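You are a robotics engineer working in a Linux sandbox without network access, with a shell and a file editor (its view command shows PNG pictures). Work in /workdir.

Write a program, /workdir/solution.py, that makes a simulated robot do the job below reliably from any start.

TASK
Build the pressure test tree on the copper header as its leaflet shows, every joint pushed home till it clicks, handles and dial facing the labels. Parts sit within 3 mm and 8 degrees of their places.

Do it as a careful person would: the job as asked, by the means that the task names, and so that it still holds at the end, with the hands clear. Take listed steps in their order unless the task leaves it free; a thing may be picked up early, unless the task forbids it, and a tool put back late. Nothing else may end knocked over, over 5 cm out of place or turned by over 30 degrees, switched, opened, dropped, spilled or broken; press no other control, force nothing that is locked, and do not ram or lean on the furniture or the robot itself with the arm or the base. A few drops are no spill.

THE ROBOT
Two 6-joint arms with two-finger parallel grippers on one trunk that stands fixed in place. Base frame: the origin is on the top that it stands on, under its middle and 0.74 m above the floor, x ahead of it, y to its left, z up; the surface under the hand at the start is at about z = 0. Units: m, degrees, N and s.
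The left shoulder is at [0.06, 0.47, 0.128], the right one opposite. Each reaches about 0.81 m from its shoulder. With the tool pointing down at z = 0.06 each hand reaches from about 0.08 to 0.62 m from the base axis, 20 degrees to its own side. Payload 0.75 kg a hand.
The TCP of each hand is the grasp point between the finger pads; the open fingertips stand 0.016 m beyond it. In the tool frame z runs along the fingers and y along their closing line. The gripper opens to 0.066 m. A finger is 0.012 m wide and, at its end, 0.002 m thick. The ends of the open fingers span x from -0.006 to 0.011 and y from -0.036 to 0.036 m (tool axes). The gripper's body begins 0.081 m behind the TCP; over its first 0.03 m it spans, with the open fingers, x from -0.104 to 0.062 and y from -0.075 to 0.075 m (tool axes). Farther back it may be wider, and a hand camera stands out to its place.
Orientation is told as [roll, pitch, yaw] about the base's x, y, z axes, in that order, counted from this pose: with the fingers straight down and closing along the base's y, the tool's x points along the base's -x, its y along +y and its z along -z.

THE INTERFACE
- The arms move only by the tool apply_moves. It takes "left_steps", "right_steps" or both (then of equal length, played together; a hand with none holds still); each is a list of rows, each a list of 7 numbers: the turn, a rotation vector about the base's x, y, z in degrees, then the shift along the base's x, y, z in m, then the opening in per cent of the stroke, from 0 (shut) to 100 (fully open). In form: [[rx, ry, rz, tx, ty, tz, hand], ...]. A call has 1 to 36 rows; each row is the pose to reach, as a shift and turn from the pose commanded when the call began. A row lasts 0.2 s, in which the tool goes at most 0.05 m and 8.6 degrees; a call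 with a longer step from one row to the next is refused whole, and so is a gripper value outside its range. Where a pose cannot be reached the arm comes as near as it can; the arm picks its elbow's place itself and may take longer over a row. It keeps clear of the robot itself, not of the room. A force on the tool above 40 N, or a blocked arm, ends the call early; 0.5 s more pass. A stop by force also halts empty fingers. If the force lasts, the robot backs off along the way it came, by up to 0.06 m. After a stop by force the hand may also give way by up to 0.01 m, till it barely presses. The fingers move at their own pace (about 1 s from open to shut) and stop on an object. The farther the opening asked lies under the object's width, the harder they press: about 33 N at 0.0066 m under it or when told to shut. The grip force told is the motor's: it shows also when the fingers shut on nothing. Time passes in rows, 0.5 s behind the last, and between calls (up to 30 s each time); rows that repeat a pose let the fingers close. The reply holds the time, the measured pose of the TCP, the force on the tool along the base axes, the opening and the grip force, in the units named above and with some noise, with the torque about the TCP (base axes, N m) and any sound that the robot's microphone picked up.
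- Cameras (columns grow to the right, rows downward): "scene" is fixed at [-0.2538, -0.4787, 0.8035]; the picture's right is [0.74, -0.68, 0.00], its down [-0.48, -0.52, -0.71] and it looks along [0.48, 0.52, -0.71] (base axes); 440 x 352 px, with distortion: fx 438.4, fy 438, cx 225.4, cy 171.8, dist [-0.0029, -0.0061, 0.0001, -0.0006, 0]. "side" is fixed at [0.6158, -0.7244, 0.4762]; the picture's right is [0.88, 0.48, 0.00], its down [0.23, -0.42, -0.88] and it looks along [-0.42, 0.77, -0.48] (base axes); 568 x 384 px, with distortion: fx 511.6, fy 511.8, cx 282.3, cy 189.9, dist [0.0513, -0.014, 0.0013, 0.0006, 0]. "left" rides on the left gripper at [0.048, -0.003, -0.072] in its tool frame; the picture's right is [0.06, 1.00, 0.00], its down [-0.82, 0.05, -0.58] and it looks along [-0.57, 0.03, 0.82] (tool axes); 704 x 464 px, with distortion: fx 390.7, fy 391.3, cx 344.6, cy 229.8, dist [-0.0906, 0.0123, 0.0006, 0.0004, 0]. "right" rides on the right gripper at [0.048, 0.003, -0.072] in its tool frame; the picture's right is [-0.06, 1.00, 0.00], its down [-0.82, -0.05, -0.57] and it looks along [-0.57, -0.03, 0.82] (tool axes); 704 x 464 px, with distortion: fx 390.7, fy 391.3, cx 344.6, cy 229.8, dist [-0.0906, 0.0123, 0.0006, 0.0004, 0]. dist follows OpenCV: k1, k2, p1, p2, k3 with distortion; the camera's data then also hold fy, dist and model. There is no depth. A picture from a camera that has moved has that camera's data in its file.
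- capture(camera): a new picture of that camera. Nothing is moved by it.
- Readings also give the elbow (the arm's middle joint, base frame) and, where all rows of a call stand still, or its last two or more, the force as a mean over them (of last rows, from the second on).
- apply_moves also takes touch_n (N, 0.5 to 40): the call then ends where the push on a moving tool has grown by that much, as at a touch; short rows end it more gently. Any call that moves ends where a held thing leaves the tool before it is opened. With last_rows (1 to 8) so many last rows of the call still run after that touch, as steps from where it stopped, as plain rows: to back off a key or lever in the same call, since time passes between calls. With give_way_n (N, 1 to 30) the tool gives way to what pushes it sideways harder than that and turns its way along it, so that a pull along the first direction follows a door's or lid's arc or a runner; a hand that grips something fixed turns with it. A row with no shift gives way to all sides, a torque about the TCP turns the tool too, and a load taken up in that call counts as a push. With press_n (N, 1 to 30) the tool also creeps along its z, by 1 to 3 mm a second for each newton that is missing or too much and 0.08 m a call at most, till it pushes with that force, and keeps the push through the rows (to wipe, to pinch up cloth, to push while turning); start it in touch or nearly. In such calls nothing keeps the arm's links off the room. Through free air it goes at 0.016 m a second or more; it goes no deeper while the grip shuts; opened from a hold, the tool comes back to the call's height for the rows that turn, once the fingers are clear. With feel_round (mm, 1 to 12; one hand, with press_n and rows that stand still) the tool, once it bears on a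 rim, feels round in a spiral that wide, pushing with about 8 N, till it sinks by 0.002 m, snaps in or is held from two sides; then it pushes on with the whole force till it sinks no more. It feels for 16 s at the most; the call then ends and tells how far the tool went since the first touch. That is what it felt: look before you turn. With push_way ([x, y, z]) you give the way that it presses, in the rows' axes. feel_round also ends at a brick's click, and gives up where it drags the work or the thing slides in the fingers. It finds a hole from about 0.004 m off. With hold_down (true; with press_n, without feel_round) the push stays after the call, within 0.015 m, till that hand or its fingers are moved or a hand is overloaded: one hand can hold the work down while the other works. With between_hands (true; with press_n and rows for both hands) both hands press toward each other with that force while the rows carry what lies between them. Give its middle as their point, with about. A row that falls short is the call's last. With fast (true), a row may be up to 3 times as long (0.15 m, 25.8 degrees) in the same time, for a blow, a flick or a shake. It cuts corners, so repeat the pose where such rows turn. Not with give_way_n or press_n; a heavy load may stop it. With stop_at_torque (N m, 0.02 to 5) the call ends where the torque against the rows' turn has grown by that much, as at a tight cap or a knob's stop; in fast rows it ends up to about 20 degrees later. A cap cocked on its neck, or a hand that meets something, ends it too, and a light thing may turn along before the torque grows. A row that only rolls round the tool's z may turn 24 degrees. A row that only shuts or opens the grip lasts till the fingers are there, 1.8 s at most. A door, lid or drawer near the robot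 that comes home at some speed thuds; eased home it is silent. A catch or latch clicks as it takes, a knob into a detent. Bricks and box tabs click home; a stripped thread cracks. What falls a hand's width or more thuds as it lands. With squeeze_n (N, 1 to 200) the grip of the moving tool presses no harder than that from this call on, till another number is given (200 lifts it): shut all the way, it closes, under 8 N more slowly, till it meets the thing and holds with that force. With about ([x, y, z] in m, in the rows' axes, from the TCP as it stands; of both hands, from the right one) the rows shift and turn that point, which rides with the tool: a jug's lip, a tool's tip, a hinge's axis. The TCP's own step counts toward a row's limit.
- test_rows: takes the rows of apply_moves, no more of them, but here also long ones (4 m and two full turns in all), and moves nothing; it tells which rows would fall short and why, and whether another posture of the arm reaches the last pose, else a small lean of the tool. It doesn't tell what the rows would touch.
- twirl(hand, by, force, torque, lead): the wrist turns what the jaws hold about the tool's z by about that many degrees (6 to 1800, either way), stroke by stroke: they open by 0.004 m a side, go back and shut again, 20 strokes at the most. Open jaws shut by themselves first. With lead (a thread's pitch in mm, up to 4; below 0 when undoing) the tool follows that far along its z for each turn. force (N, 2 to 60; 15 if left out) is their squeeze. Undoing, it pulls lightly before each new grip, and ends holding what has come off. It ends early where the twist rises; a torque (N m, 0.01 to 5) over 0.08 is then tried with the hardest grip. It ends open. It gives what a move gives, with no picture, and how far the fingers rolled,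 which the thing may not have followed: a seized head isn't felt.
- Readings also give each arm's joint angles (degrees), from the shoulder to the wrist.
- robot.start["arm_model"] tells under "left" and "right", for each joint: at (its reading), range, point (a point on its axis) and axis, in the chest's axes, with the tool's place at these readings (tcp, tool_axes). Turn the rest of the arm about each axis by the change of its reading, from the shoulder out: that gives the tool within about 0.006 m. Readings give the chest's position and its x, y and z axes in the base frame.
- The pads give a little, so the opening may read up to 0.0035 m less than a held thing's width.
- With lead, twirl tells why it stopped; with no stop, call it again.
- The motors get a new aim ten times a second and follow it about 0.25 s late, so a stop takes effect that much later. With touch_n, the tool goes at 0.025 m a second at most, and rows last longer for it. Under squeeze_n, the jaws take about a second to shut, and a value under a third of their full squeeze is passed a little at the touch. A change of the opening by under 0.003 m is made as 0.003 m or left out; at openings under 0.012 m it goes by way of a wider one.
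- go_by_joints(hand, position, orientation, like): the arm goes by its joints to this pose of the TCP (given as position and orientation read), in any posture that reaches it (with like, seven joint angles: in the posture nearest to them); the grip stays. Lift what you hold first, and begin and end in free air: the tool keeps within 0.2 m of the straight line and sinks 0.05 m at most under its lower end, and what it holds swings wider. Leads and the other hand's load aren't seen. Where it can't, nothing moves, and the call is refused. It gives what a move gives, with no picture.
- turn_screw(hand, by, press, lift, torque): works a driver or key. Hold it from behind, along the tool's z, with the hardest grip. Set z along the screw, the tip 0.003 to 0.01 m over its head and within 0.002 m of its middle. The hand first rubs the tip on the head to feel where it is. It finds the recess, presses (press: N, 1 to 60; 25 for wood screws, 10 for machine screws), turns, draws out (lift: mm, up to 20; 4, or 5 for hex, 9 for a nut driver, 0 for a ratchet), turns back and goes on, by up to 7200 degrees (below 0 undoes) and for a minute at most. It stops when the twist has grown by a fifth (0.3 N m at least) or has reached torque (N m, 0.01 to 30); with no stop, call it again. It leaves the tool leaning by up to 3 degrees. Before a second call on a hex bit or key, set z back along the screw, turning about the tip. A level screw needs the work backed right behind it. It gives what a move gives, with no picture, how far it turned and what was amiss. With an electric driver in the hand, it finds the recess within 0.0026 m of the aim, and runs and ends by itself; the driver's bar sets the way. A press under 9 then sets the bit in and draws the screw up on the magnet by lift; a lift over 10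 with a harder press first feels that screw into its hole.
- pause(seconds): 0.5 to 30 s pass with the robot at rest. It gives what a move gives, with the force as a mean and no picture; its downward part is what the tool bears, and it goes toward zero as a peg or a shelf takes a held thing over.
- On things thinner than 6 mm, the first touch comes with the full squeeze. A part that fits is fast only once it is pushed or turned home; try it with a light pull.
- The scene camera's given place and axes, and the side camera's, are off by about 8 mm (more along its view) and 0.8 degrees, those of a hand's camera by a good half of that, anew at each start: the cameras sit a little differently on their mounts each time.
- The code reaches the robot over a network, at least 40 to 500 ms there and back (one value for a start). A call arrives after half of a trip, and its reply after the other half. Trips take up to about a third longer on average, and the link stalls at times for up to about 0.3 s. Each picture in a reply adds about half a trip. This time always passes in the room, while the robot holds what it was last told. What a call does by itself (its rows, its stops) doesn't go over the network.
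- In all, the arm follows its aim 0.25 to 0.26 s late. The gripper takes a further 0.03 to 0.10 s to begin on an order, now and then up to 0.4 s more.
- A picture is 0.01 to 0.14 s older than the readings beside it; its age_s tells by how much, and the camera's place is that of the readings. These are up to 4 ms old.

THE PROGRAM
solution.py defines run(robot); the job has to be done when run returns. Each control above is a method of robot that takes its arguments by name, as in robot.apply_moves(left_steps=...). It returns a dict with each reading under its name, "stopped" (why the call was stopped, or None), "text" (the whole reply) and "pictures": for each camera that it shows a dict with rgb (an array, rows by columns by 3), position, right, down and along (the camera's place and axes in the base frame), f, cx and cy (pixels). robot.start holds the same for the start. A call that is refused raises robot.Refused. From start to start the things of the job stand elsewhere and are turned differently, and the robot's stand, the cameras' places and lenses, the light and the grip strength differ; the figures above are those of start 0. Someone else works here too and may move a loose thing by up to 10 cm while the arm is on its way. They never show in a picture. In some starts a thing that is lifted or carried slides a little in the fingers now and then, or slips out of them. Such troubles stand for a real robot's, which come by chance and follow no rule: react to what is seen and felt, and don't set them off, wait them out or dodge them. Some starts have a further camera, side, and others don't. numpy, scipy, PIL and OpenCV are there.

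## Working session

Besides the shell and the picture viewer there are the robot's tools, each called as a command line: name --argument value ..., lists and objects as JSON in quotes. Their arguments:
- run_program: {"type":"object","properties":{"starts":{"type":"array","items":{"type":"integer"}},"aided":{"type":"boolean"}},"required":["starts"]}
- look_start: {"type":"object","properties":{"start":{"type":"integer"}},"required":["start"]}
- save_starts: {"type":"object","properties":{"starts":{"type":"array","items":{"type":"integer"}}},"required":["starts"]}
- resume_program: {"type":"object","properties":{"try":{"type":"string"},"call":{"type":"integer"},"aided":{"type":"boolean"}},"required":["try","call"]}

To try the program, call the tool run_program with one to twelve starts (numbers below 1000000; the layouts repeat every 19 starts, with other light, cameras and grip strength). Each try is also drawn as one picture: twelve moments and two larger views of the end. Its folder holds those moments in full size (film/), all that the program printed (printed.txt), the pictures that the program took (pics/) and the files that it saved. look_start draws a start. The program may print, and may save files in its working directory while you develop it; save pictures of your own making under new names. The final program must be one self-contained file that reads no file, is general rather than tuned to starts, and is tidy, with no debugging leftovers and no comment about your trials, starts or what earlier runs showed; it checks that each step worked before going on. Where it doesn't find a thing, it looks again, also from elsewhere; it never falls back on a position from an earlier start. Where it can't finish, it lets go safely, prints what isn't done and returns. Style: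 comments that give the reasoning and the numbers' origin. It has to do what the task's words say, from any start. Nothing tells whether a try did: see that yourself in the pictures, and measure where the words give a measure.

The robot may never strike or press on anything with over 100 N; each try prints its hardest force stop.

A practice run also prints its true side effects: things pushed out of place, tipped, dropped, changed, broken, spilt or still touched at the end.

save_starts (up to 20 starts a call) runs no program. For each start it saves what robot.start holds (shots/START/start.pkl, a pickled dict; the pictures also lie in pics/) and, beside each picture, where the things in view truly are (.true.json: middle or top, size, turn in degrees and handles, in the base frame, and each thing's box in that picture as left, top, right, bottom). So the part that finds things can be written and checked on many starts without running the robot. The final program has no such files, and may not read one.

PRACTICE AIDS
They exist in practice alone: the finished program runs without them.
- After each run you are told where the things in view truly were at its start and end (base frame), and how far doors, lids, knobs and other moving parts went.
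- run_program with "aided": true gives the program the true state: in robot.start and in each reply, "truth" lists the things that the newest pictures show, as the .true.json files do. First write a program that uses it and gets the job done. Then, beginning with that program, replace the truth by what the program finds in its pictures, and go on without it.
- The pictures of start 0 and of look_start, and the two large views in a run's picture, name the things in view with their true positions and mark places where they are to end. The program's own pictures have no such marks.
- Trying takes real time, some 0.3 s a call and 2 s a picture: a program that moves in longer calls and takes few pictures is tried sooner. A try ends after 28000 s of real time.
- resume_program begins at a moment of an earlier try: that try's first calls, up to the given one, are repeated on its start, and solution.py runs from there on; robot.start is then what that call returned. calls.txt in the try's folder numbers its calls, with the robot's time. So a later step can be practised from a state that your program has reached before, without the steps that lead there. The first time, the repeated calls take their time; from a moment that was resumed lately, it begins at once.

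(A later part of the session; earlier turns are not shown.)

```bash
cd /workdir; ls -la . dev dev/src runs | head -100; wc -l dev/src/*.py dev/*.py; cat solution.py
```

```text
.:
total 40
drwxr-xr-x  8 agent agent 4096 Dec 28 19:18 .
drwxr-xr-x 22 root  root  4096 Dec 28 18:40 ..
drwxr-xr-x  4 agent agent 4096 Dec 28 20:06 dev
drwxr-xr-x  2 agent agent 4096 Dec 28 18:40 pics
drwxr-xr-x 25 agent agent 4096 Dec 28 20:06 runs
drwxr-xr-x 21 agent agent 4096 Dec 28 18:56 shots
-rw-r--r--  1 agent agent  484 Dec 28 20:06 solution.py
drwxr-xr-x  3 agent agent 4096 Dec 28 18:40 start0
drwxr-xr-x  2 agent agent 4096 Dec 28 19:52 tmp

dev:
total 148
drwxr-xr-x 4 agent agent  4096 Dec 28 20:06 .
drwxr-xr-x 8 agent agent  4096 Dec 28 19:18 ..
drwxr-xr-x 2 agent agent  4096 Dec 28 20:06 __pycache__
-rwxr-xr-x 1 agent agent    84 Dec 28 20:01 build.sh
-rw-r--r-- 1 agent agent  4096 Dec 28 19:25 cal.py
-rw-r--r-- 1 agent agent  5474 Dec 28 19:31 det.py
-rw-r--r-- 1 agent agent  2101 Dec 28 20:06 devrun.py
-rw-r--r-- 1 agent agent  2907 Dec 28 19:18 gfit.py
-rw-r--r-- 1 agent agent  2505 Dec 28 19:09 kfit.py
-rw-r--r-- 1 agent agent  2259 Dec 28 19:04 kin.py
-rw-r--r-- 1 agent agent  4609 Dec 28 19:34 models.py
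-rw-r--r-- 1 agent agent  5075 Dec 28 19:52 mot.py
-rw-r--r-- 1 agent agent  1487 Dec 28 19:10 ortho.py
-rw-r--r-- 1 agent agent   572 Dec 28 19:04 rec.py
-rw-r--r-- 1 agent agent  4707 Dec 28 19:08 sfm.py
drwxr-xr-x 2 agent agent  4096 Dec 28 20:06 src
-rw-r--r-- 1 agent agent 54486 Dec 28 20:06 tree.py
-rw-r--r-- 1 agent agent  9649 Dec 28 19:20 vis.py

dev/src:
total 76
drwxr-xr-x 2 agent agent  4096 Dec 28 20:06 .
drwxr-xr-x 4 agent agent  4096 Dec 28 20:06 ..
-rw-r--r-- 1 agent agent  4952 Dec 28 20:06 10_base.py
-rw-r--r-- 1 agent agent 11116 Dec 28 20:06 20_shapes.py
-rw-r--r-- 1 agent agent  2985 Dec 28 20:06 25_parts.py
-rw-r--r-- 1 agent agent 12849 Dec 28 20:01 30_vision.py
-rw-r--r-- 1 agent agent 11010 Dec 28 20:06 40_arm.py
-rw-r--r-- 1 agent agent  4206 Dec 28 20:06 50_calibrate.py
-rw-r--r-- 1 agent agent  7368 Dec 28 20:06 70_job.py

runs:
total 100
drwxr-xr-x 25 agent agent 4096 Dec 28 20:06 .
drwxr-xr-x  8 agent agent 4096 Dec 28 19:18 ..
drwxr-xr-x  3 agent agent 4096 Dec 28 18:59 002_start18
drwxr-xr-x  4 agent agent 4096 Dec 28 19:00 003_start1
drwxr-xr-x  4 agent agent 4096 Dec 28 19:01 004_start1
drwxr-xr-x  4 agent agent 4096 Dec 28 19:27 005_start0
drwxr-xr-x  4 agent agent 4096 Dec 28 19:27 005_start1
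drwxr-xr-x  4 agent agent 4096 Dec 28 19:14 006_start0
drwxr-xr-x  4 agent agent 4096 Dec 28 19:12 006_start1
drwxr-xr-x  4 agent agent 4096 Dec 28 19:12 006_start2
drwxr-xr-x  4 agent agent 4096 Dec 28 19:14 006_start5
drwxr-xr-x  4 agent agent 4096 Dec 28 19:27 007_start12
drwxr-xr-x  4 agent agent 4096 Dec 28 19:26 007_start3
drwxr-xr-x  4 agent agent 4096 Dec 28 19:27 007_start7
drwxr-xr-x  4 agent agent 4096 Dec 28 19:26 007_start8
drwxr-xr-x  4 agent agent 4096 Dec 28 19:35 008_start0
drwxr-xr-x  4 agent agent 4096 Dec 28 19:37 009_start0
drwxr-xr-x  4 agent agent 4096 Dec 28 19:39 010_start0
drwxr-xr-x  4 agent agent 4096 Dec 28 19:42 011_start0
drwxr-xr-x  4 agent agent 4096 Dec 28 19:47 012_start0
drwxr-xr-x  3 agent agent 4096 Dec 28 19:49 013_start0
drwxr-xr-x  4 agent agent 4096 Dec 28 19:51 014_start0
drwxr-xr-x  4 agent agent 4096 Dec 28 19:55 015_start0
drwxr-xr-x  4 agent agent 4096 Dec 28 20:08 016_start0
drwxr-xr-x  4 agent agent 4096 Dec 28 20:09 016_start8
   123 dev/src/10_base.py
   213 dev/src/20_shapes.py
    56 dev/src/25_parts.py
   224 dev/src/30_vision.py
   231 dev/src/40_arm.py
    74 dev/src/50_calibrate.py
   143 dev/src/70_job.py
    77 dev/cal.py
    85 dev/det.py
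    33 dev/devrun.py
    43 dev/gfit.py
    36 dev/kfit.py
    45 dev/kin.py
    59 dev/models.py
    72 dev/mot.py
    24 dev/ortho.py
    16 dev/rec.py
    84 dev/sfm.py
  1064 dev/tree.py
   170 dev/vis.py
  2872 total
import sys; sys.path.insert(0,'/workdir/dev')
from devrun import *
def run(robot):
    t=time.process_time();job=Job(Rec(robot));views=job.calibrate();dump(job,views)
    print(len(views),[sum(bool(v.header) for v in views if v.arm is a) for a in job.arms],len(calibrate(job.arms,views)[1]),'hdr',job.header[:2,3]*1000,np.degrees(job.header[1,0]).round(2),'cpu',round(time.process_time()-t))
    for a in job.arms: print(a.offsets/DEG,gap(a.seen_mount,a.mount)/np.repeat([DEG,MM],3))
```

```bash
cd /workdir; cat dev/src/10_base.py dev/src/20_shapes.py dev/src/25_parts.py
```

```text
"""Builds the pressure test tree on the copper header, in the order of its leaflet.

The arms read their own pose some degrees wrong, so the program first calibrates them on the header with the hand
cameras. It finds things by fitting the outlines of measured models to the pictures. Each part is then picked up,
measured in the hand, set loosely into its socket, turned to face the labels, and pushed home from above.

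Poses are 4 x 4 matrices, in metres and radians; most functions also take whole stacks of them.
"""
from functools import cached_property, lru_cache
from itertools import product

import cv2
import numpy as np
from scipy.optimize import least_squares
from scipy.spatial import ConvexHull
from scipy.spatial.transform import Rotation

MM = 1e-3
DEG = np.pi / 180
X, Y, Z = 0, 1, 2
inv, norm = np.linalg.inv, np.linalg.norm


# ------------------------------------------------------------------------------------------------------------ poses

def shift(x=0.0, y=0.0, z=0.0):
    offset = np.stack(np.broadcast_arrays(x, y, z), -1)
    pose = np.tile(np.eye(4), offset.shape[:-1] + (1, 1))
    pose[..., :3, 3] = offset
    return pose


def turn(axis, angle):
    i, j = (axis + 1) % 3, (axis + 2) % 3
    pose = np.tile(np.eye(4), np.shape(angle) + (1, 1))
    pose[..., i, i] = pose[..., j, j] = np.cos(angle)
    pose[..., j, i] = np.sin(angle)
    pose[..., i, j] = -np.sin(angle)
    return pose


def carry(pose, points):
    """The points (n x 3) of a frame, in the frame's parent."""
    return np.asarray(points) @ np.swapaxes(pose[..., :3, :3], -1, -2) + pose[..., None, :3, 3]


def rotvec(matrix):
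    return Rotation.from_matrix(matrix[..., :3, :3].reshape(-1, 3, 3)).as_rotvec().reshape(matrix.shape[:-2] + (3,))


def nudge(pose, twist):
    """The pose moved by a small turn and shift (six numbers) in its own axes."""
    step = shift(*twist[3:])
    step[:3, :3] = Rotation.from_rotvec(twist[:3]).as_matrix()
    return pose @ step


def gap(a, b):
    """The twist that nudges a to b."""
    step = inv(a) @ b
    return np.concatenate([rotvec(step), step[..., :3, 3]], -1)


def travel(a, b):
    """The turn and shift from a to b in the base's axes, which is how rows are told."""
    return np.concatenate([rotvec(b @ inv(a)), b[..., :3, 3] - a[..., :3, 3]], -1)


def wrap(angle):
    return (angle + np.pi) % (2 * np.pi) - np.pi


def grid(*axes):
    """All combinations of the values, as one flat array for each axis."""
    return [a.ravel() for a in np.meshgrid(*axes, indexing="ij")]


def around(step):
    return np.arange(-180, 180, step) * DEG


FINGERS_DOWN = np.diag([-1.0, 1.0, -1.0, 1.0])      # the tool at orientation [0, 0, 0]


def pointing(heading, lean, flip=0):
    """A tool that leans from straight down toward the heading; flipped, its camera is on the upper side."""
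    return turn(Z, heading) @ turn(Y, -np.asarray(lean)) @ FINGERS_DOWN @ turn(Z, np.pi * np.asarray(flip))


# ------------------------------------------------------------------------------------------------------- kinematics

# Link lengths and joint ranges are those of arm_model. Its third joint is fixed and left out here, and the left
# arm counts three joints the other way round.
HANDS = ("left", "right")
SHOULDER = {"left": shift(0.06, 0.47, 0.128), "right": shift(0.06, -0.47, 0.128)}
SENSE = {"left": np.array([-1, 1, 1, -1, 1, -1]), "right": np.ones(6)}
UPPER_ARM, CRANK, FOREARM, HAND = np.hypot(0.05955, 0.3), np.arctan2(0.05955, 0.3), 0.3, 0.1997
# The elbow and the wrist are also kept from being straight, where small moves of the tool swing the joints widely.
JOINT_RANGE = np.array([[-175, -104, 24, -175, 12, -175], [175, 70, 178, 175, 126, 175]]) * DEG


def forward(hand, joints):
    """The tool's pose and the elbow's place."""
    q = np.moveaxis(joints * SENSE[hand], -1, 0)
    elbow = SHOULDER[hand] @ turn(Z, q[0]) @ turn(Y, q[1] + CRANK) @ shift(z=UPPER_ARM)
    wrist = elbow @ turn(Y, q[2] - CRANK) @ shift(z=FOREARM)
    return wrist @ turn(Z, q[3]) @ turn(Y, q[4]) @ turn(Z, q[5]) @ shift(z=HAND), elbow[..., :3, 3]


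def backward(hand, tool):
    """The joints for a tool pose, elbow up. Out of reach, the elbow comes out straight and so out of range."""
    wrist = tool[..., :3, 3] - HAND * tool[..., :3, Z] - SHOULDER[hand][:3, 3]
    x, y, z = np.moveaxis(wrist, -1, 0)
    bend = np.arccos(np.clip((x * x + y * y + z * z - UPPER_ARM ** 2 - FOREARM ** 2)
                             / (2 * UPPER_ARM * FOREARM), -1, 1))
    waist = np.arctan2(y, x)
    lean = np.arctan2(np.hypot(x, y), z) - np.arctan2(FOREARM * np.sin(bend), UPPER_ARM + FOREARM * np.cos(bend))
    rest = turn(Y, -lean - bend) @ turn(Z, -waist) @ tool
    return np.stack([waist, lean - CRANK, bend + CRANK, np.arctan2(rest[..., 1, 2], rest[..., 0, 2]),
                     np.arccos(np.clip(rest[..., 2, 2], -1, 1)),
                     np.arctan2(rest[..., 2, 1], -rest[..., 2, 0])], -1) * SENSE[hand]


# ----------------------------------------------------------------------------------------------------------- shapes

WOOD, BRASS, COPPER, RED, BLUE, WHITE, GREEN, BLACK, COLLET, STEEL, BORE = range(11)
ALONG_X, ALONG_Y = turn(Y, np.pi / 2), turn(X, -np.pi / 2)


class Shape:
    """A rigid thing made of turned pieces and convex blocks, given in mm. It serves for outlines and clearances."""

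    def __init__(self, step=1.5):
        self.step = step * MM                       # spacing of the points along edges
        self.lathes, self.hulls, self.points, self.tangents = [], [], [], []

    def lathe(self, profile, axis=np.eye(4), at=(0, 0, 0)):
        """profile: rows of radius, height and the material from there to the next row."""
        corners = np.array([row[:2] for row in profile]) * MM
        frame = shift(*np.multiply(at, MM)) @ axis
        self.lathes.append((frame, corners, np.array([row[2] for row in profile[:-1]])))
        for r, z in corners[corners[:, 0] > 0]:
            t = np.linspace(0, 2 * np.pi, int(2 * np.pi * r / self.step), endpoint=False)
            self.points.append(carry(frame, np.c_[r * np.cos(t), r * np.sin(t), z + 0 * t]))
            self.tangents.append(np.c_[-np.sin(t), np.cos(t), 0 * t] @ frame[:3, :3].T)
        return self

    def hull(self, corners, material):
        corners = np.array(corners) * MM
        hull = ConvexHull(corners)
        self.hulls.append((np.unique(hull.equations.round(7), axis=0), material, corners))
        for i, neighbours in enumerate(hull.neighbors):
            for k, j in enumerate(neighbours):
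                if j > i and hull.equations[i, :3] @ hull.equations[j, :3] < 0.9999:
                    points, tangents = self.line(*corners[np.delete(hull.simplices[i], k)])
                    self.points.append(points)
                    self.tangents.append(tangents)
        return self

    def box(self, xs, ys, zs, material):
        return self.hull(list(product(xs, ys, zs)), material)

    def hexagon(self, flats, heights, material):
        r = flats / np.sqrt(3)
        return self.hull([(r * np.sin(a), r * np.cos(a), z) for a in around(60) for z in heights], material)

    def line(self, a, b):
        n = int(norm(b - a) / self.step + 0.3)
        return a + np.outer((np.arange(n) + 0.5) / max(n, 1), b - a), np.tile((b - a) / norm(b - a), (n, 1))

    @cached_property
    def bounds(self):
        points = np.concatenate(self.points)
        return np.array(list(product(*zip(points.min(0), points.max(0)))))

    def edges(self, eye):
        """Points and tangents of all creases, and of the outlines that the turned pieces show to the eye."""
        points, tangents = list(self.points), list(self.tangents)
        for frame, corners, _ in self.lathes:
            x, y, z = (eye - frame[:3, 3]) @ frame[:3, :3]
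            for (r0, z0), (r1, z1) in zip(corners[:-1], corners[1:]):
                if abs(z1 - z0) < 0.7 * self.step:
                    continue
                cosine = (r0 + (r1 - r0) * (z - z0) / (z1 - z0)) / (np.hypot(x, y) + 1e-9)
                for t in np.arctan2(y, x) + np.array([-1, 1]) * np.arccos(cosine) if abs(cosine) < 1 else ():
                    c, s = np.cos(t), np.sin(t)
                    line = self.line(*carry(frame, [[r0 * c, r0 * s, z0], [r1 * c, r1 * s, z1]]))
                    points.append(line[0])
                    tangents.append(line[1])
        return np.concatenate(points), np.concatenate(tangents)

    def cast(self, eye, rays):
        """How far each unit ray from the eye goes before it meets the shape, and the material there."""
        depth, material = np.full(len(rays), np.inf), np.full(len(rays), WOOD)

        def passing(middle, radius):
            along = rays @ (middle - eye)
            return np.flatnonzero((norm(middle - eye) ** 2 - along ** 2 < radius ** 2) & (along > -radius))

        def meet(i, t, found):
            nearer = t < depth[i]
            depth[i[nearer]], material[i[nearer]] = t[nearer], np.broadcast_to(found, t.shape)[nearer]

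        with np.errstate(all="ignore"):
            for frame, corners, materials in self.lathes:
                low, high = corners[:, 1].min(), corners[:, 1].max()
                i = passing(frame[:3] @ [0, 0, (low + high) / 2, 1], np.hypot(corners[:, 0].max(), (high - low) / 2))
                if not len(i):
                    continue
                e, d = (eye - frame[:3, 3]) @ frame[:3, :3], rays[i] @ frame[:3, :3]
                dd, de, ee, dz = (d[:, :2] ** 2).sum(1)[:, None], (d[:, :2] @ e[:2])[:, None], e[:2] @ e[:2], d[:, 2:]
                (r0, z0), (r1, z1) = corners[:-1].T, corners[1:].T
                slope = (r1 - r0) / (z1 - z0)
                radius = r0 + slope * (e[2] - z0)
                a, b = dd - (slope * dz) ** 2, de - slope * dz * radius
                root = np.sqrt(b * b - a * (ee - radius ** 2))
                t = np.array([-b - root, -b + root]) / a
                cone = np.where(((e[2] + t * dz - z0) * (e[2] + t * dz - z1) <= 0) & (t > 0), t, np.inf).min(0)
                t = (z0 - e[2]) / dz
                rr = dd * t * t + 2 * de * t + ee
                ring = np.where(((rr - r0 ** 2) * (rr - r1 ** 2) <= 0) & (t > 0), t, np.inf)
                t = np.where(z0 == z1, ring, cone)
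                meet(i, t.min(1), materials[t.argmin(1)])
            for planes, found, corners in self.hulls:
                i = passing(corners.mean(0), norm(corners - corners.mean(0), axis=1).max())
                slope = rays[i] @ planes[:, :3].T
                t = -(planes[:, :3] @ eye + planes[:, 3]) / slope
                enter, leave = np.where(slope < 0, t, -np.inf).max(1), np.where(slope > 0, t, np.inf).min(1)
                meet(i, np.where((enter <= leave) & (enter > 0), enter, np.inf), found)
        return depth, material

    def distance(self, points):
        """A lower bound on each point's distance from the shape; negative inside it."""
        least = np.full(len(points), np.inf)
        for frame, corners, _ in self.lathes:
            x, y, z = ((points - frame[:3, 3]) @ frame[:3, :3]).T
            side = np.hypot(x, y) - corners[:, 0].max()
            end = np.maximum(z - corners[:, 1].max(), corners[:, 1].min() - z)
            least = np.minimum(least, np.where((side > 0) & (end > 0), np.hypot(side, end), np.maximum(side, end)))
        for planes, _, _ in self.hulls:
            least = np.minimum(least, (planes[:, :3] @ points.T + planes[:, 3:]).max(0))
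        return least


# All sizes below were measured by fitting these outlines to close pictures from the calibrated hand cameras.

SOCKET_SPACING, SOCKET_TOP = 85.0, 67.1
SOCKET_SIDE = {RED: 1, BLUE: 0, WHITE: -1}          # HOT, COLD and RETURN along the header's y
LABEL_MIDDLE = (-48.0, 19.3)                        # x and z


def header_shape():
    """Its origin lies on the bench under the middle socket, and the labels are on its -x side."""
    shape = Shape(2.5).box((-66, 43), (-133, 133), (0, 19.1), WOOD)
    for colour, side in SOCKET_SIDE.items():
        y = side * SOCKET_SPACING
        shape.box((-56.55, -39.45), (y - 26, y + 26), (18, LABEL_MIDDLE[1]), colour)
        shape.lathe([(12.9, 31.8, BRASS), (13.45, 41.8, BRASS), (13.45, 64.6, BRASS), (12, 64.6, COLLET),
                     (12, SOCKET_TOP, COLLET), (8.15, SOCKET_TOP, BORE), (8.15, 45, BORE), (0, 45)], at=(0, y, 0))
        shape.lathe([(11, -19.1, BRASS), (12.9, -19.1, BRASS), (12.9, 19.1, BRASS), (11, 19.1)], ALONG_Y, (0, y, 31.8))
    for s in (-1, 1):
        shape.lathe([(11, 19.1 * s, COPPER), (11, 37 * s, STEEL), (12.1, 37 * s, STEEL), (12.1, 47.8 * s, STEEL),
                     (11, 47.8 * s, COPPER), (11, 65.9 * s)], ALONG_Y, (0, 0, 31.8))
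        shape.lathe([(11, 104.1 * s, COPPER), (11, 115.5 * s, COPPER), (12.3, 115.5 * s, COPPER),
                     (12.3, 130.1 * s, COPPER), (0, 130.1 * s)], ALONG_Y, (0, 0, 31.8))
    return shape


def strip_shape():
    shape = Shape(5).box((-100, 100), (-30, 30), (0, 11.7), WOOD)
    for x in (-70, 0, 70):
        shape.lathe([(7, 11.7, WOOD), (7, 28, WOOD), (0, 28)], at=(x, 0, 0))
    return shape


HEADER, PEG_STRIP = header_shape(), strip_shape()
PIPE_BLOCK = Shape(5).box((-100, 100), (-55, 55), (0, 19), WOOD)
LEAFLET_WIDTH, LEAFLET_TOP = 420, (179, 265)        # an easel: its face leans back from the origin to this x and z
LEAFLET = Shape(15).hull([(x, s * LEAFLET_WIDTH / 2, z) for x, z in ((0, 0), LEAFLET_TOP, (193, 0)) for s in (-1, 1)],
                         WHITE)
TRUNK = Shape(10).lathe([(45, 0, BLACK), (45, 60, BLACK), (0, 60)]).lathe([(20, 60, BLACK), (20, 800)])


# A part's z runs up its axis from its lower end, and its handle or dial faces -x, as on the finished tree.

def pipe_shape(colour):
    return Shape().lathe([(6, 0, colour), (7.95, 0, colour), (7.95, 72, colour), (6, 72, colour), (6, 0)])


def valve_shape(colour):
    shape = Shape().lathe([(15.1, 28.2, BRASS), (15.1, 41.8)]).lathe([(4.9, -14, BRASS), (4.9, -20.4)], ALONG_X,
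                                                                     (0, 0, 35))
    for s in (-1, 1):
        shape.lathe([(15.1, 35 + 6.8 * s, BRASS), (13.5, 35 + 13.7 * s)])
        shape.lathe([(0, 35 + 13 * s, BORE), (8.3, 35 + 13 * s, BORE), (8.3, 35 + 35 * s, COLLET),
                     (12.2, 35 + 35 * s, COLLET), (12.2, 35 + 31.3 * s, BRASS), (13.5, 35 + 31.3 * s, BRASS),
                     (13.5, 35 + 13.7 * s)])
    bevelled = np.array([3.75, 20.8, 6.8]) - 1.4 * (1 - np.eye(3))
    return shape.hull([(-24.15, 0, 35) + corner * signs for corner in bevelled for signs in product((-1, 1), repeat=3)],
                      colour)


def spigot(material):
    return Shape().lathe([(0, 0, material), (7, 0, material), (7.95, 1, material), (7.95, 30.2)])


def arrestor_shape():
    return spigot(COPPER).lathe([(7.95, 30.2, COPPER), (13.05, 39, COPPER), (13.05, 51.5, BLACK),
                                 (13.05, 80.3, COPPER), (13.05, 92.5, COPPER), (10, 98, COPPER), (0, 98)])


def gauge_shape():
    return spigot(BRASS).hexagon(17.8, (30.2, 41.5), BRASS).lathe(
        [(0, 11, BLACK), (25, 11, BLACK), (25, -7, STEEL), (26, -7, STEEL), (26, -11, STEEL), (23, -11, WHITE),
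         (0, -11)], ALONG_X, (0, 0, 66))


def nipple_shape():
    return spigot(BRASS).hexagon(22.2, (30.2, 45.8), BRASS).lathe(
        [(4, 45.8, BRASS), (4, 58.3, GREEN), (4.85, 58.3, GREEN), (4.85, 69, GREEN), (0, 69)])


@lru_cache(maxsize=None)
def finger_shape(opening_mm):
    """The fingers as their own camera sees them, in the tool's axes. They taper, and their tips meet first."""
    shape = Shape(1)
    for s in (-1, 1):
        inner = opening_mm / 2
        tip = product((-0.9, 9), (s * inner, s * (inner + 1.9)), (16,))
        root = product((-29.4, 24.4), (s * (inner + 7.8), s * (inner + 36)), (-62,))
        shape.hull([*tip, *root], BLACK)
        shape.lathe([(0, s * (inner + 7.8), BLACK), (9.5, s * (inner + 7.8), BLACK), (9.5, s * (inner + 30), BLACK),
                     (0, s * (inner + 30))], ALONG_Y, (19, 0, -50))
    return shape


# ------------------------------------------------------------------------------------------------------------ parts

# Heights over the bench, in mm, at which the joints of a finished stack open: each part goes 20 mm deep.
JOINT_DEPTH = 20.0
PIPE_TOP = SOCKET_TOP - JOINT_DEPTH + 72
VALVE_TOP = PIPE_TOP - JOINT_DEPTH + 70
PLAY = 1.7 * MM                                     # a part that has not clicked yet rests this much higher


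def lying(height, middle, rolls=(0,), rise=0):
    """Poses on the bench, about the middle of the part; unrolled, its -x side is up."""
    return [shift(z=height * MM) @ turn(Y, (90 - rise) * DEG) @ turn(Z, roll * DEG) @ shift(z=-middle * MM)
            for roll in rolls]


class Kind:
    """What parts of one sort share.

    holds: where the fingers can take it, as height on its axis, width there (mm), headings about it, and dislike.
    rests: how it can lie about.   keyed: it must face the labels.   reversible: its two ends are alike.
    """

    def __init__(self, length, middle, mouth, holds, rests, keyed=False, reversible=False):
        self.length, self.middle, self.mouth = length * MM, middle * MM, mouth * MM
        self.holds, self.rests, self.keyed, self.reversible = holds, rests, keyed, reversible


ANY_SIDE, FACES, RIM = around(15), np.array([-90, 90]) * DEG, np.array([0, 180]) * DEG
PIPE = Kind(72, 36, SOCKET_TOP, [(58, 15.9, ANY_SIDE, 0), (42, 15.9, ANY_SIDE, 0.2)],
            [np.eye(4), *lying(8, 36)], reversible=True)
VALVE = Kind(70, 35, PIPE_TOP, [(35, 30.2, ANY_SIDE, 0), (13, 27, ANY_SIDE, 0.3), (57, 27, ANY_SIDE, 0.4)],
             [np.eye(4), *lying(15, 35, (-72, -50, -25, 0, 25, 50, 72))], keyed=True, reversible=True)
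ARRESTOR = Kind(98, 60, VALVE_TOP, [(55, 26.1, ANY_SIDE, 0), (75, 26.1, ANY_SIDE, 0.3)], lying(13, 60))
GAUGE = Kind(92, 66, VALVE_TOP, [(66, 51, RIM, 0), (70, 22, FACES, 0)], lying(11, 66, (0, 180)), keyed=True)
NIPPLE = Kind(69, 38, VALVE_TOP, [(38, 24, ANY_SIDE, 0)], lying(11, 38, rise=6))


class Part:
    def __init__(self, name, kind, shape, stack):
        self.name, self.kind, self.shape, self.stack = name, kind, shape, stack
        self.pose = None                            # None while it is not known where it is
        self.seated = self.home = False

    def middle(self, pose=None):
        return (self.pose if pose is None else pose)[..., :3, :] @ [0, 0, self.kind.middle, 1]


def parts_in_order():
    """The leaflet's steps: pipes, valves of the same colours, arrestor on HOT, gauge on COLD, nipple on RETURN."""
    colours = {"red": RED, "blue": BLUE, "white": WHITE}
    return [*(Part(f"{name} pipe", PIPE, pipe_shape(colour), colour) for name, colour in colours.items()),
            *(Part(f"{name} valve", VALVE, valve_shape(colour), colour) for name, colour in colours.items()),
            Part("arrestor", ARRESTOR, arrestor_shape(), RED), Part("gauge", GAUGE, gauge_shape(), BLUE),
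            Part("nipple", NIPPLE, nipple_shape(), WHITE)]
```

```bash
cd /workdir; cat dev/src/30_vision.py
```

```text
# ----------------------------------------------------------------------------------------------------------- vision

# Each material's colour beside the bench's, which takes out a camera's cast and exposure: mean and spread of
# log(red / green), log(blue / green) and log(brightest channel), measured on pixels inside fitted outlines.
COLOURS = np.array([
    [[0.00, 0.00, 0.00], [0.07, 0.10, 0.30]],       # WOOD
    [[0.06, -0.89, -0.23], [0.12, 0.25, 0.35]],     # BRASS
    [[0.45, -0.32, -0.11], [0.15, 0.20, 0.35]],     # COPPER
    [[1.09, 0.19, -0.03], [0.25, 0.25, 0.35]],      # RED
    [[-0.76, 1.03, -0.23], [0.30, 0.30, 0.40]],     # BLUE
    [[-0.23, 0.28, 0.12], [0.08, 0.10, 0.25]],      # WHITE
    [[-1.10, -0.53, -0.48], [0.30, 0.30, 0.40]],    # GREEN
    [[-0.18, 0.24, -1.35], [0.12, 0.15, 0.45]],     # BLACK
    [[-0.10, 0.02, 0.12], [0.07, 0.10, 0.20]],      # COLLET
    [[-0.13, 0.18, -0.37], [0.08, 0.12, 0.35]],     # STEEL
    [[0.28, -0.37, -1.09], [0.25, 0.40, 0.50]],     # BORE
], dtype="f4")
PLAIN_WOOD = np.array([0.33, -0.44, 5.28], dtype="f4")
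ALIKE = np.eye(len(COLOURS), dtype=bool)            # pairs of materials with no edge to be seen between them
for pair in ((WOOD, COLLET), (BORE, BLACK), (BORE, BRASS), (BORE, COPPER)):
    ALIKE[pair] = ALIKE[pair[::-1]] = True


def tone(light):
    level = np.log(128 * light ** (1 / 2.2) + 6)
    return np.stack([level[..., 0] - level[..., 1], level[..., 2] - level[..., 1], level.max(-1)], -1)


def cast(things, rays):
    """Depth, material and index of the first of the things (shape, pose in the camera) that each ray meets."""
    depth, material, who = np.full(len(rays), np.inf), np.full(len(rays), WOOD), np.full(len(rays), -1)
    for k, (shape, pose) in enumerate(things):
        t, found = shape.cast(-pose[:3, 3] @ pose[:3, :3], rays @ pose[:3, :3])
        nearer = t < depth
        depth[nearer], material[nearer], who[nearer] = t[nearer], found[nearer], k
    return depth, material, who


class Lens:
    def __init__(self, picture):
        self.size = np.array(picture["rgb"].shape[1::-1])
        self.focal = np.array([picture["f"], picture.get("fy", picture["f"])])
        self.centre = np.array([picture["cx"], picture["cy"]])
        self.distortion = np.array(picture.get("dist", np.zeros(5)), dtype=float)

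    def project(self, points):
        depth = np.maximum(points[..., 2], MM)
        x, y = points[..., 0] / depth, points[..., 1] / depth
        k1, k2, p1, p2, _ = self.distortion
        rr = np.minimum(x * x + y * y, 2)           # the polynomial folds back far outside the picture
        scale = 1 + k1 * rr + k2 * rr * rr
        return np.stack([x * scale + 2 * p1 * x * y + p2 * (rr + 2 * x * x),
                         y * scale + p1 * (rr + 2 * y * y) + 2 * p2 * x * y], -1) * self.focal + self.centre

    def rays(self, pixels):
        plane = (np.asarray(pixels, dtype=float) - self.centre) / self.focal
        plane = cv2.undistortPoints(plane.reshape(-1, 1, 2), np.eye(3), self.distortion).reshape(-1, 2)
        rays = np.c_[plane, np.ones(len(plane))]
        return rays / norm(rays, axis=1, keepdims=True)

    def shows(self, pixels, border=0):
        return ((pixels >= border) & (pixels < self.size - 1 - border)).all(-1)


class View:
    """A picture from a hand's camera, with the joint readings and the opening that belong to it."""

    def __init__(self, arm, picture, joints, opening):
        self.arm, self.lens, self.joints = arm, arm.lens, joints
        self.fingers = finger_shape(round(2 * opening / MM) / 2)
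        # Blur mixes light, not its gamma-coded value: only in linear light does a blurred edge stay in its place.
        self.light = cv2.GaussianBlur((picture["rgb"].astype("f4") / 128) ** 2.2, (0, 0), 0.7)
        tones = tone(self.light[::4, ::4]).reshape(-1, 3)
        wooden = (abs(tones - PLAIN_WOOD) < [0.2, 0.22, 0.9]).all(1)
        self.wood = np.median(tones[wooden], 0) if wooden.sum() > 200 else PLAIN_WOOD
        self.header = None                          # the header's pose in the camera, and how well that is known
        self.maps = None

    @property
    def camera(self):
        return self.arm.tool_at(self.joints) @ self.arm.mount

    def staged(self, things):
        """The things in the camera's axes, and behind them in the list the fingers."""
        to_camera = inv(self.camera)
        return [(shape, to_camera @ pose) for shape, pose in things] + [(self.fingers, inv(self.arm.mount))]

    def sample(self, pixels, image=None):
        return cv2.remap(self.light if image is None else image, pixels.astype("f4"), None, cv2.INTER_LINEAR,
                         borderMode=cv2.BORDER_REPLICATE)

    def chances(self, light):
        """How likely each material is for these colours. Heavy tails allow for glints and shadows."""
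        off = ((tone(light) - self.wood)[..., None, :] - COLOURS[:, 0]) / COLOURS[:, 1]
        likelihood = (1 + (off * off).sum(-1) / 6) ** -4.5 / COLOURS[:, 1].prod(1)
        return likelihood / (likelihood.sum(-1, keepdims=True) + 0.02)

    def material_maps(self):
        """The chances for every second pixel, in 255ths, one map for each material."""
        if self.maps is None:
            self.maps = np.moveaxis(255 * self.chances(self.light[::2, ::2]), -1, 0).astype("u1", order="C")
        return self.maps

    def hidden(self, things):
        """Which of every second pixel show the fingers or any of the things, bare wood aside."""
        rows, columns = np.mgrid[0:self.lens.size[1]:4, 0:self.lens.size[0]:4]
        material = cast(self.staged(things), self.lens.rays(np.c_[columns.ravel(), rows.ravel()]))[1]
        mask = cv2.dilate((material != WOOD).reshape(rows.shape).astype("u1"), np.ones((2, 2), "u1"))
        return cv2.resize(mask, tuple((self.lens.size + 1) // 2), interpolation=cv2.INTER_NEAREST) > 0

    def on_level(self, pixels, height):
        """Where the pixels' rays meet a level plane."""
        camera = self.camera
        rays = self.lens.rays(pixels) @ camera[:3, :3].T
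        return camera[:3, 3] + rays * ((height - camera[2, 3]) / np.minimum(rays[:, 2], -1e-3))[:, None]

    def outline(self, staged):
        """Where the first staged thing shows an edge between materials that differ: its points, their pixels, the
        edge's normals in the picture, and the materials behind and before it."""
        shape, pose = staged[0]
        points, tangents = shape.edges(-pose[:3, 3] @ pose[:3, :3])
        seen = carry(pose, points)
        pixels = self.lens.project(seen)
        along = (self.lens.project(seen + 1e-4 * tangents @ pose[:3, :3].T) - pixels) / 1e-4
        length, focal = norm(along, axis=1), self.lens.focal[0]
        keep = (seen[:, 2] > 0.02) & self.lens.shows(pixels, 6) & (length * seen[:, 2] > 0.25 * focal)
        points, pixels, distance = points[keep], pixels[keep], norm(seen[keep], axis=1)
        normals = along[keep, ::-1] * [-1, 1] / length[keep, None]
        if not len(points):
            return points, pixels, normals, np.zeros((2, 0), int)
        rays = self.lens.rays(np.concatenate([pixels + side * normals for side in (-1.6, 1.6, -0.25, 0.25)]))
        depth, material, who = (a.reshape(4, -1) for a in cast(staged, rays))
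        # A quarter pixel inside its outline, a round piece of 13 mm radius is nearer by the root term.
        own = (who[2:] == 0) & (abs(depth[2:] - distance) < 2 * MM + np.sqrt(13 * MM * distance / focal))
        covered = (who[:2] != 0) & (depth[:2] < distance - 2 * MM)
        keep = (~ALIKE[material[0], material[1]] & (material[:2] == material[2:]).all(0)
                & own.any(0) & ~covered.any(0))
        return points[keep], pixels[keep], normals[keep], material[:2, keep]

    def edge_offsets(self, pixels, normals, materials, reach):
        """How far along each normal the picture changes from the one material to the other, and how surely."""
        steps = np.arange(-reach - 3, reach + 4.0)
        across = pixels[:, None] + steps[:, None] * normals[:, None]
        sideways = (normals[:, ::-1] * [1, -1])[:, None]
        profile = sum(self.sample(across + side * sideways) for side in (-1.2, 0, 1.2)) / 3
        chances, each = self.chances(profile), np.arange(len(pixels))
        first = chances[each, :, materials[0]] - chances[each, :, materials[1]]
        change = np.maximum(first[:, :-6] + first[:, 1:-5] - first[:, 5:-1] - first[:, 6:], 0) / 4
        colour = profile[:, 5:-1] - profile[:, 1:-5]
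        colour /= norm(colour, axis=2, keepdims=True) + 1e-6
        slope = (profile[:, 2:] - profile[:, :-2]) / 2
        before, here, after = ((slope[:, j:slope.shape[1] - 4 + j] * colour).sum(-1) for j in (1, 2, 3))
        peak = (here >= before) & (here > after) & (here > 0)
        offsets = steps[3:-3] + np.clip((before - after) / np.minimum(before - 2 * here + after, -1e-9) / 2, -0.5, 0.5)
        score = peak * change * here / (abs(here) + 0.05 * profile[:, 3:-3].max(-1) + 1e-3)
        best = (score * np.exp(-0.5 * (offsets / reach) ** 2)).argmax(1)
        score = score[each, best]
        return offsets[each, best], np.minimum(score / 0.3, 1) * (score > 0.06)

    def colour_match(self, staged):
        """How well the picture shows the first staged thing's materials (0 to 1), and the share of it in sight."""
        shape, pose = staged[0]
        corners = self.lens.project(carry(pose, np.concatenate(shape.points)))
        low, high = corners.min(0), corners.max(0)
        step = max(1, np.sqrt(np.prod(high - low) / 1200))
        pixels = np.c_[tuple(grid(np.arange(low[0], high[0], step), np.arange(low[1], high[1], step)))]
        shown = self.lens.shows(pixels)
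        if shown.sum() < 20:
            return 0.0, 0.0
        rays = self.lens.rays(pixels)
        _, material, who = cast(staged, rays)
        shown &= who == 0
        if shown.sum() < 20:
            return 0.0, 0.0
        chances, material = self.chances(self.sample(pixels[shown][None])[0]), material[shown]
        means = [chances[material == m, m].mean() for m in set(material) - {COLLET, BORE, STEEL}
                 if (material == m).sum() >= 6]
        match = np.exp(np.log(np.add(means, 1e-3)).mean()) if means else 0.0
        return match, shown.sum() / np.isfinite(cast(staged[:1], rays)[0]).sum()


def trust(pose, turns, shifts, height=0.0):
    """The weight of a guess of a pose, from its spreads about and along the parent's axes, at a height on its z."""
    to_parent = np.kron(np.eye(2), pose[:3, :3])
    to_parent[3:, :3] = pose[:3, :3] @ np.cross(np.eye(3), [0, 0, height]).T
    spread = np.r_[np.broadcast_to(turns, 3), np.broadcast_to(shifts, 3)]
    return to_parent.T @ (to_parent / spread[:, None] ** 2)


def fit_outline(views, shape, guess, weight, others=(), reaches=(10, 7, 5, 3, 3), staging=None):
    """Moves a shape from its guessed pose till its outline lies on the pictures' edges, sought ever nearer (pixels).

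    Gives the pose, the weight that the pictures lend it, the share of the outline that was found, and its length.
    """
    pose, known, found = guess, np.zeros((6, 6)), np.zeros(0)
    for reach in reaches:
        marks = []
        for view in views:
            staged = staging(pose) if staging else view.staged([(shape, pose), *others])
            points, pixels, normals, materials = view.outline(staged)
            if len(points) >= 8:
                offsets, sure = view.edge_offsets(pixels, normals, materials, reach)
                aims = (pixels * normals).sum(1) + offsets
                marks.append((view.lens, staged[0][1] @ inv(pose), points, normals, aims, sure))
        if not marks:
            return guess, np.zeros((6, 6)), 0.0, 0
        for scale in np.array([0.6, 0.4, 0.25, 0.2]) * reach:
            slopes, misses = [], []
            for lens, to_camera, points, normals, aims, _ in marks:
                probes = carry(to_camera @ pose, points + 1e-6 * np.eye(4, 3, -1)[:, None])
                across = (lens.project(probes) * normals).sum(-1)
                pull = (across[1:] - across[0]).T / 1e-6
                slopes.append(np.c_[np.cross(points, pull), pull])
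                misses.append(aims - across[0])
            slopes, misses = np.concatenate(slopes), np.concatenate(misses)
            sure = np.concatenate([mark[-1] for mark in marks])
            # Neighbouring points err together, so each counts a quarter; far misses hardly count at all.
            counts = 0.25 * sure / (1 + (misses / scale) ** 2) ** 2 / max(1, scale) ** 2
            known = slopes.T @ (slopes * counts[:, None])
            pose = nudge(pose, np.linalg.solve(known + weight, slopes.T @ (counts * misses) - weight @ gap(guess, pose)))
        found = sure * (abs(misses) < 1.5)
    return pose, known, found.mean(), len(found)
```

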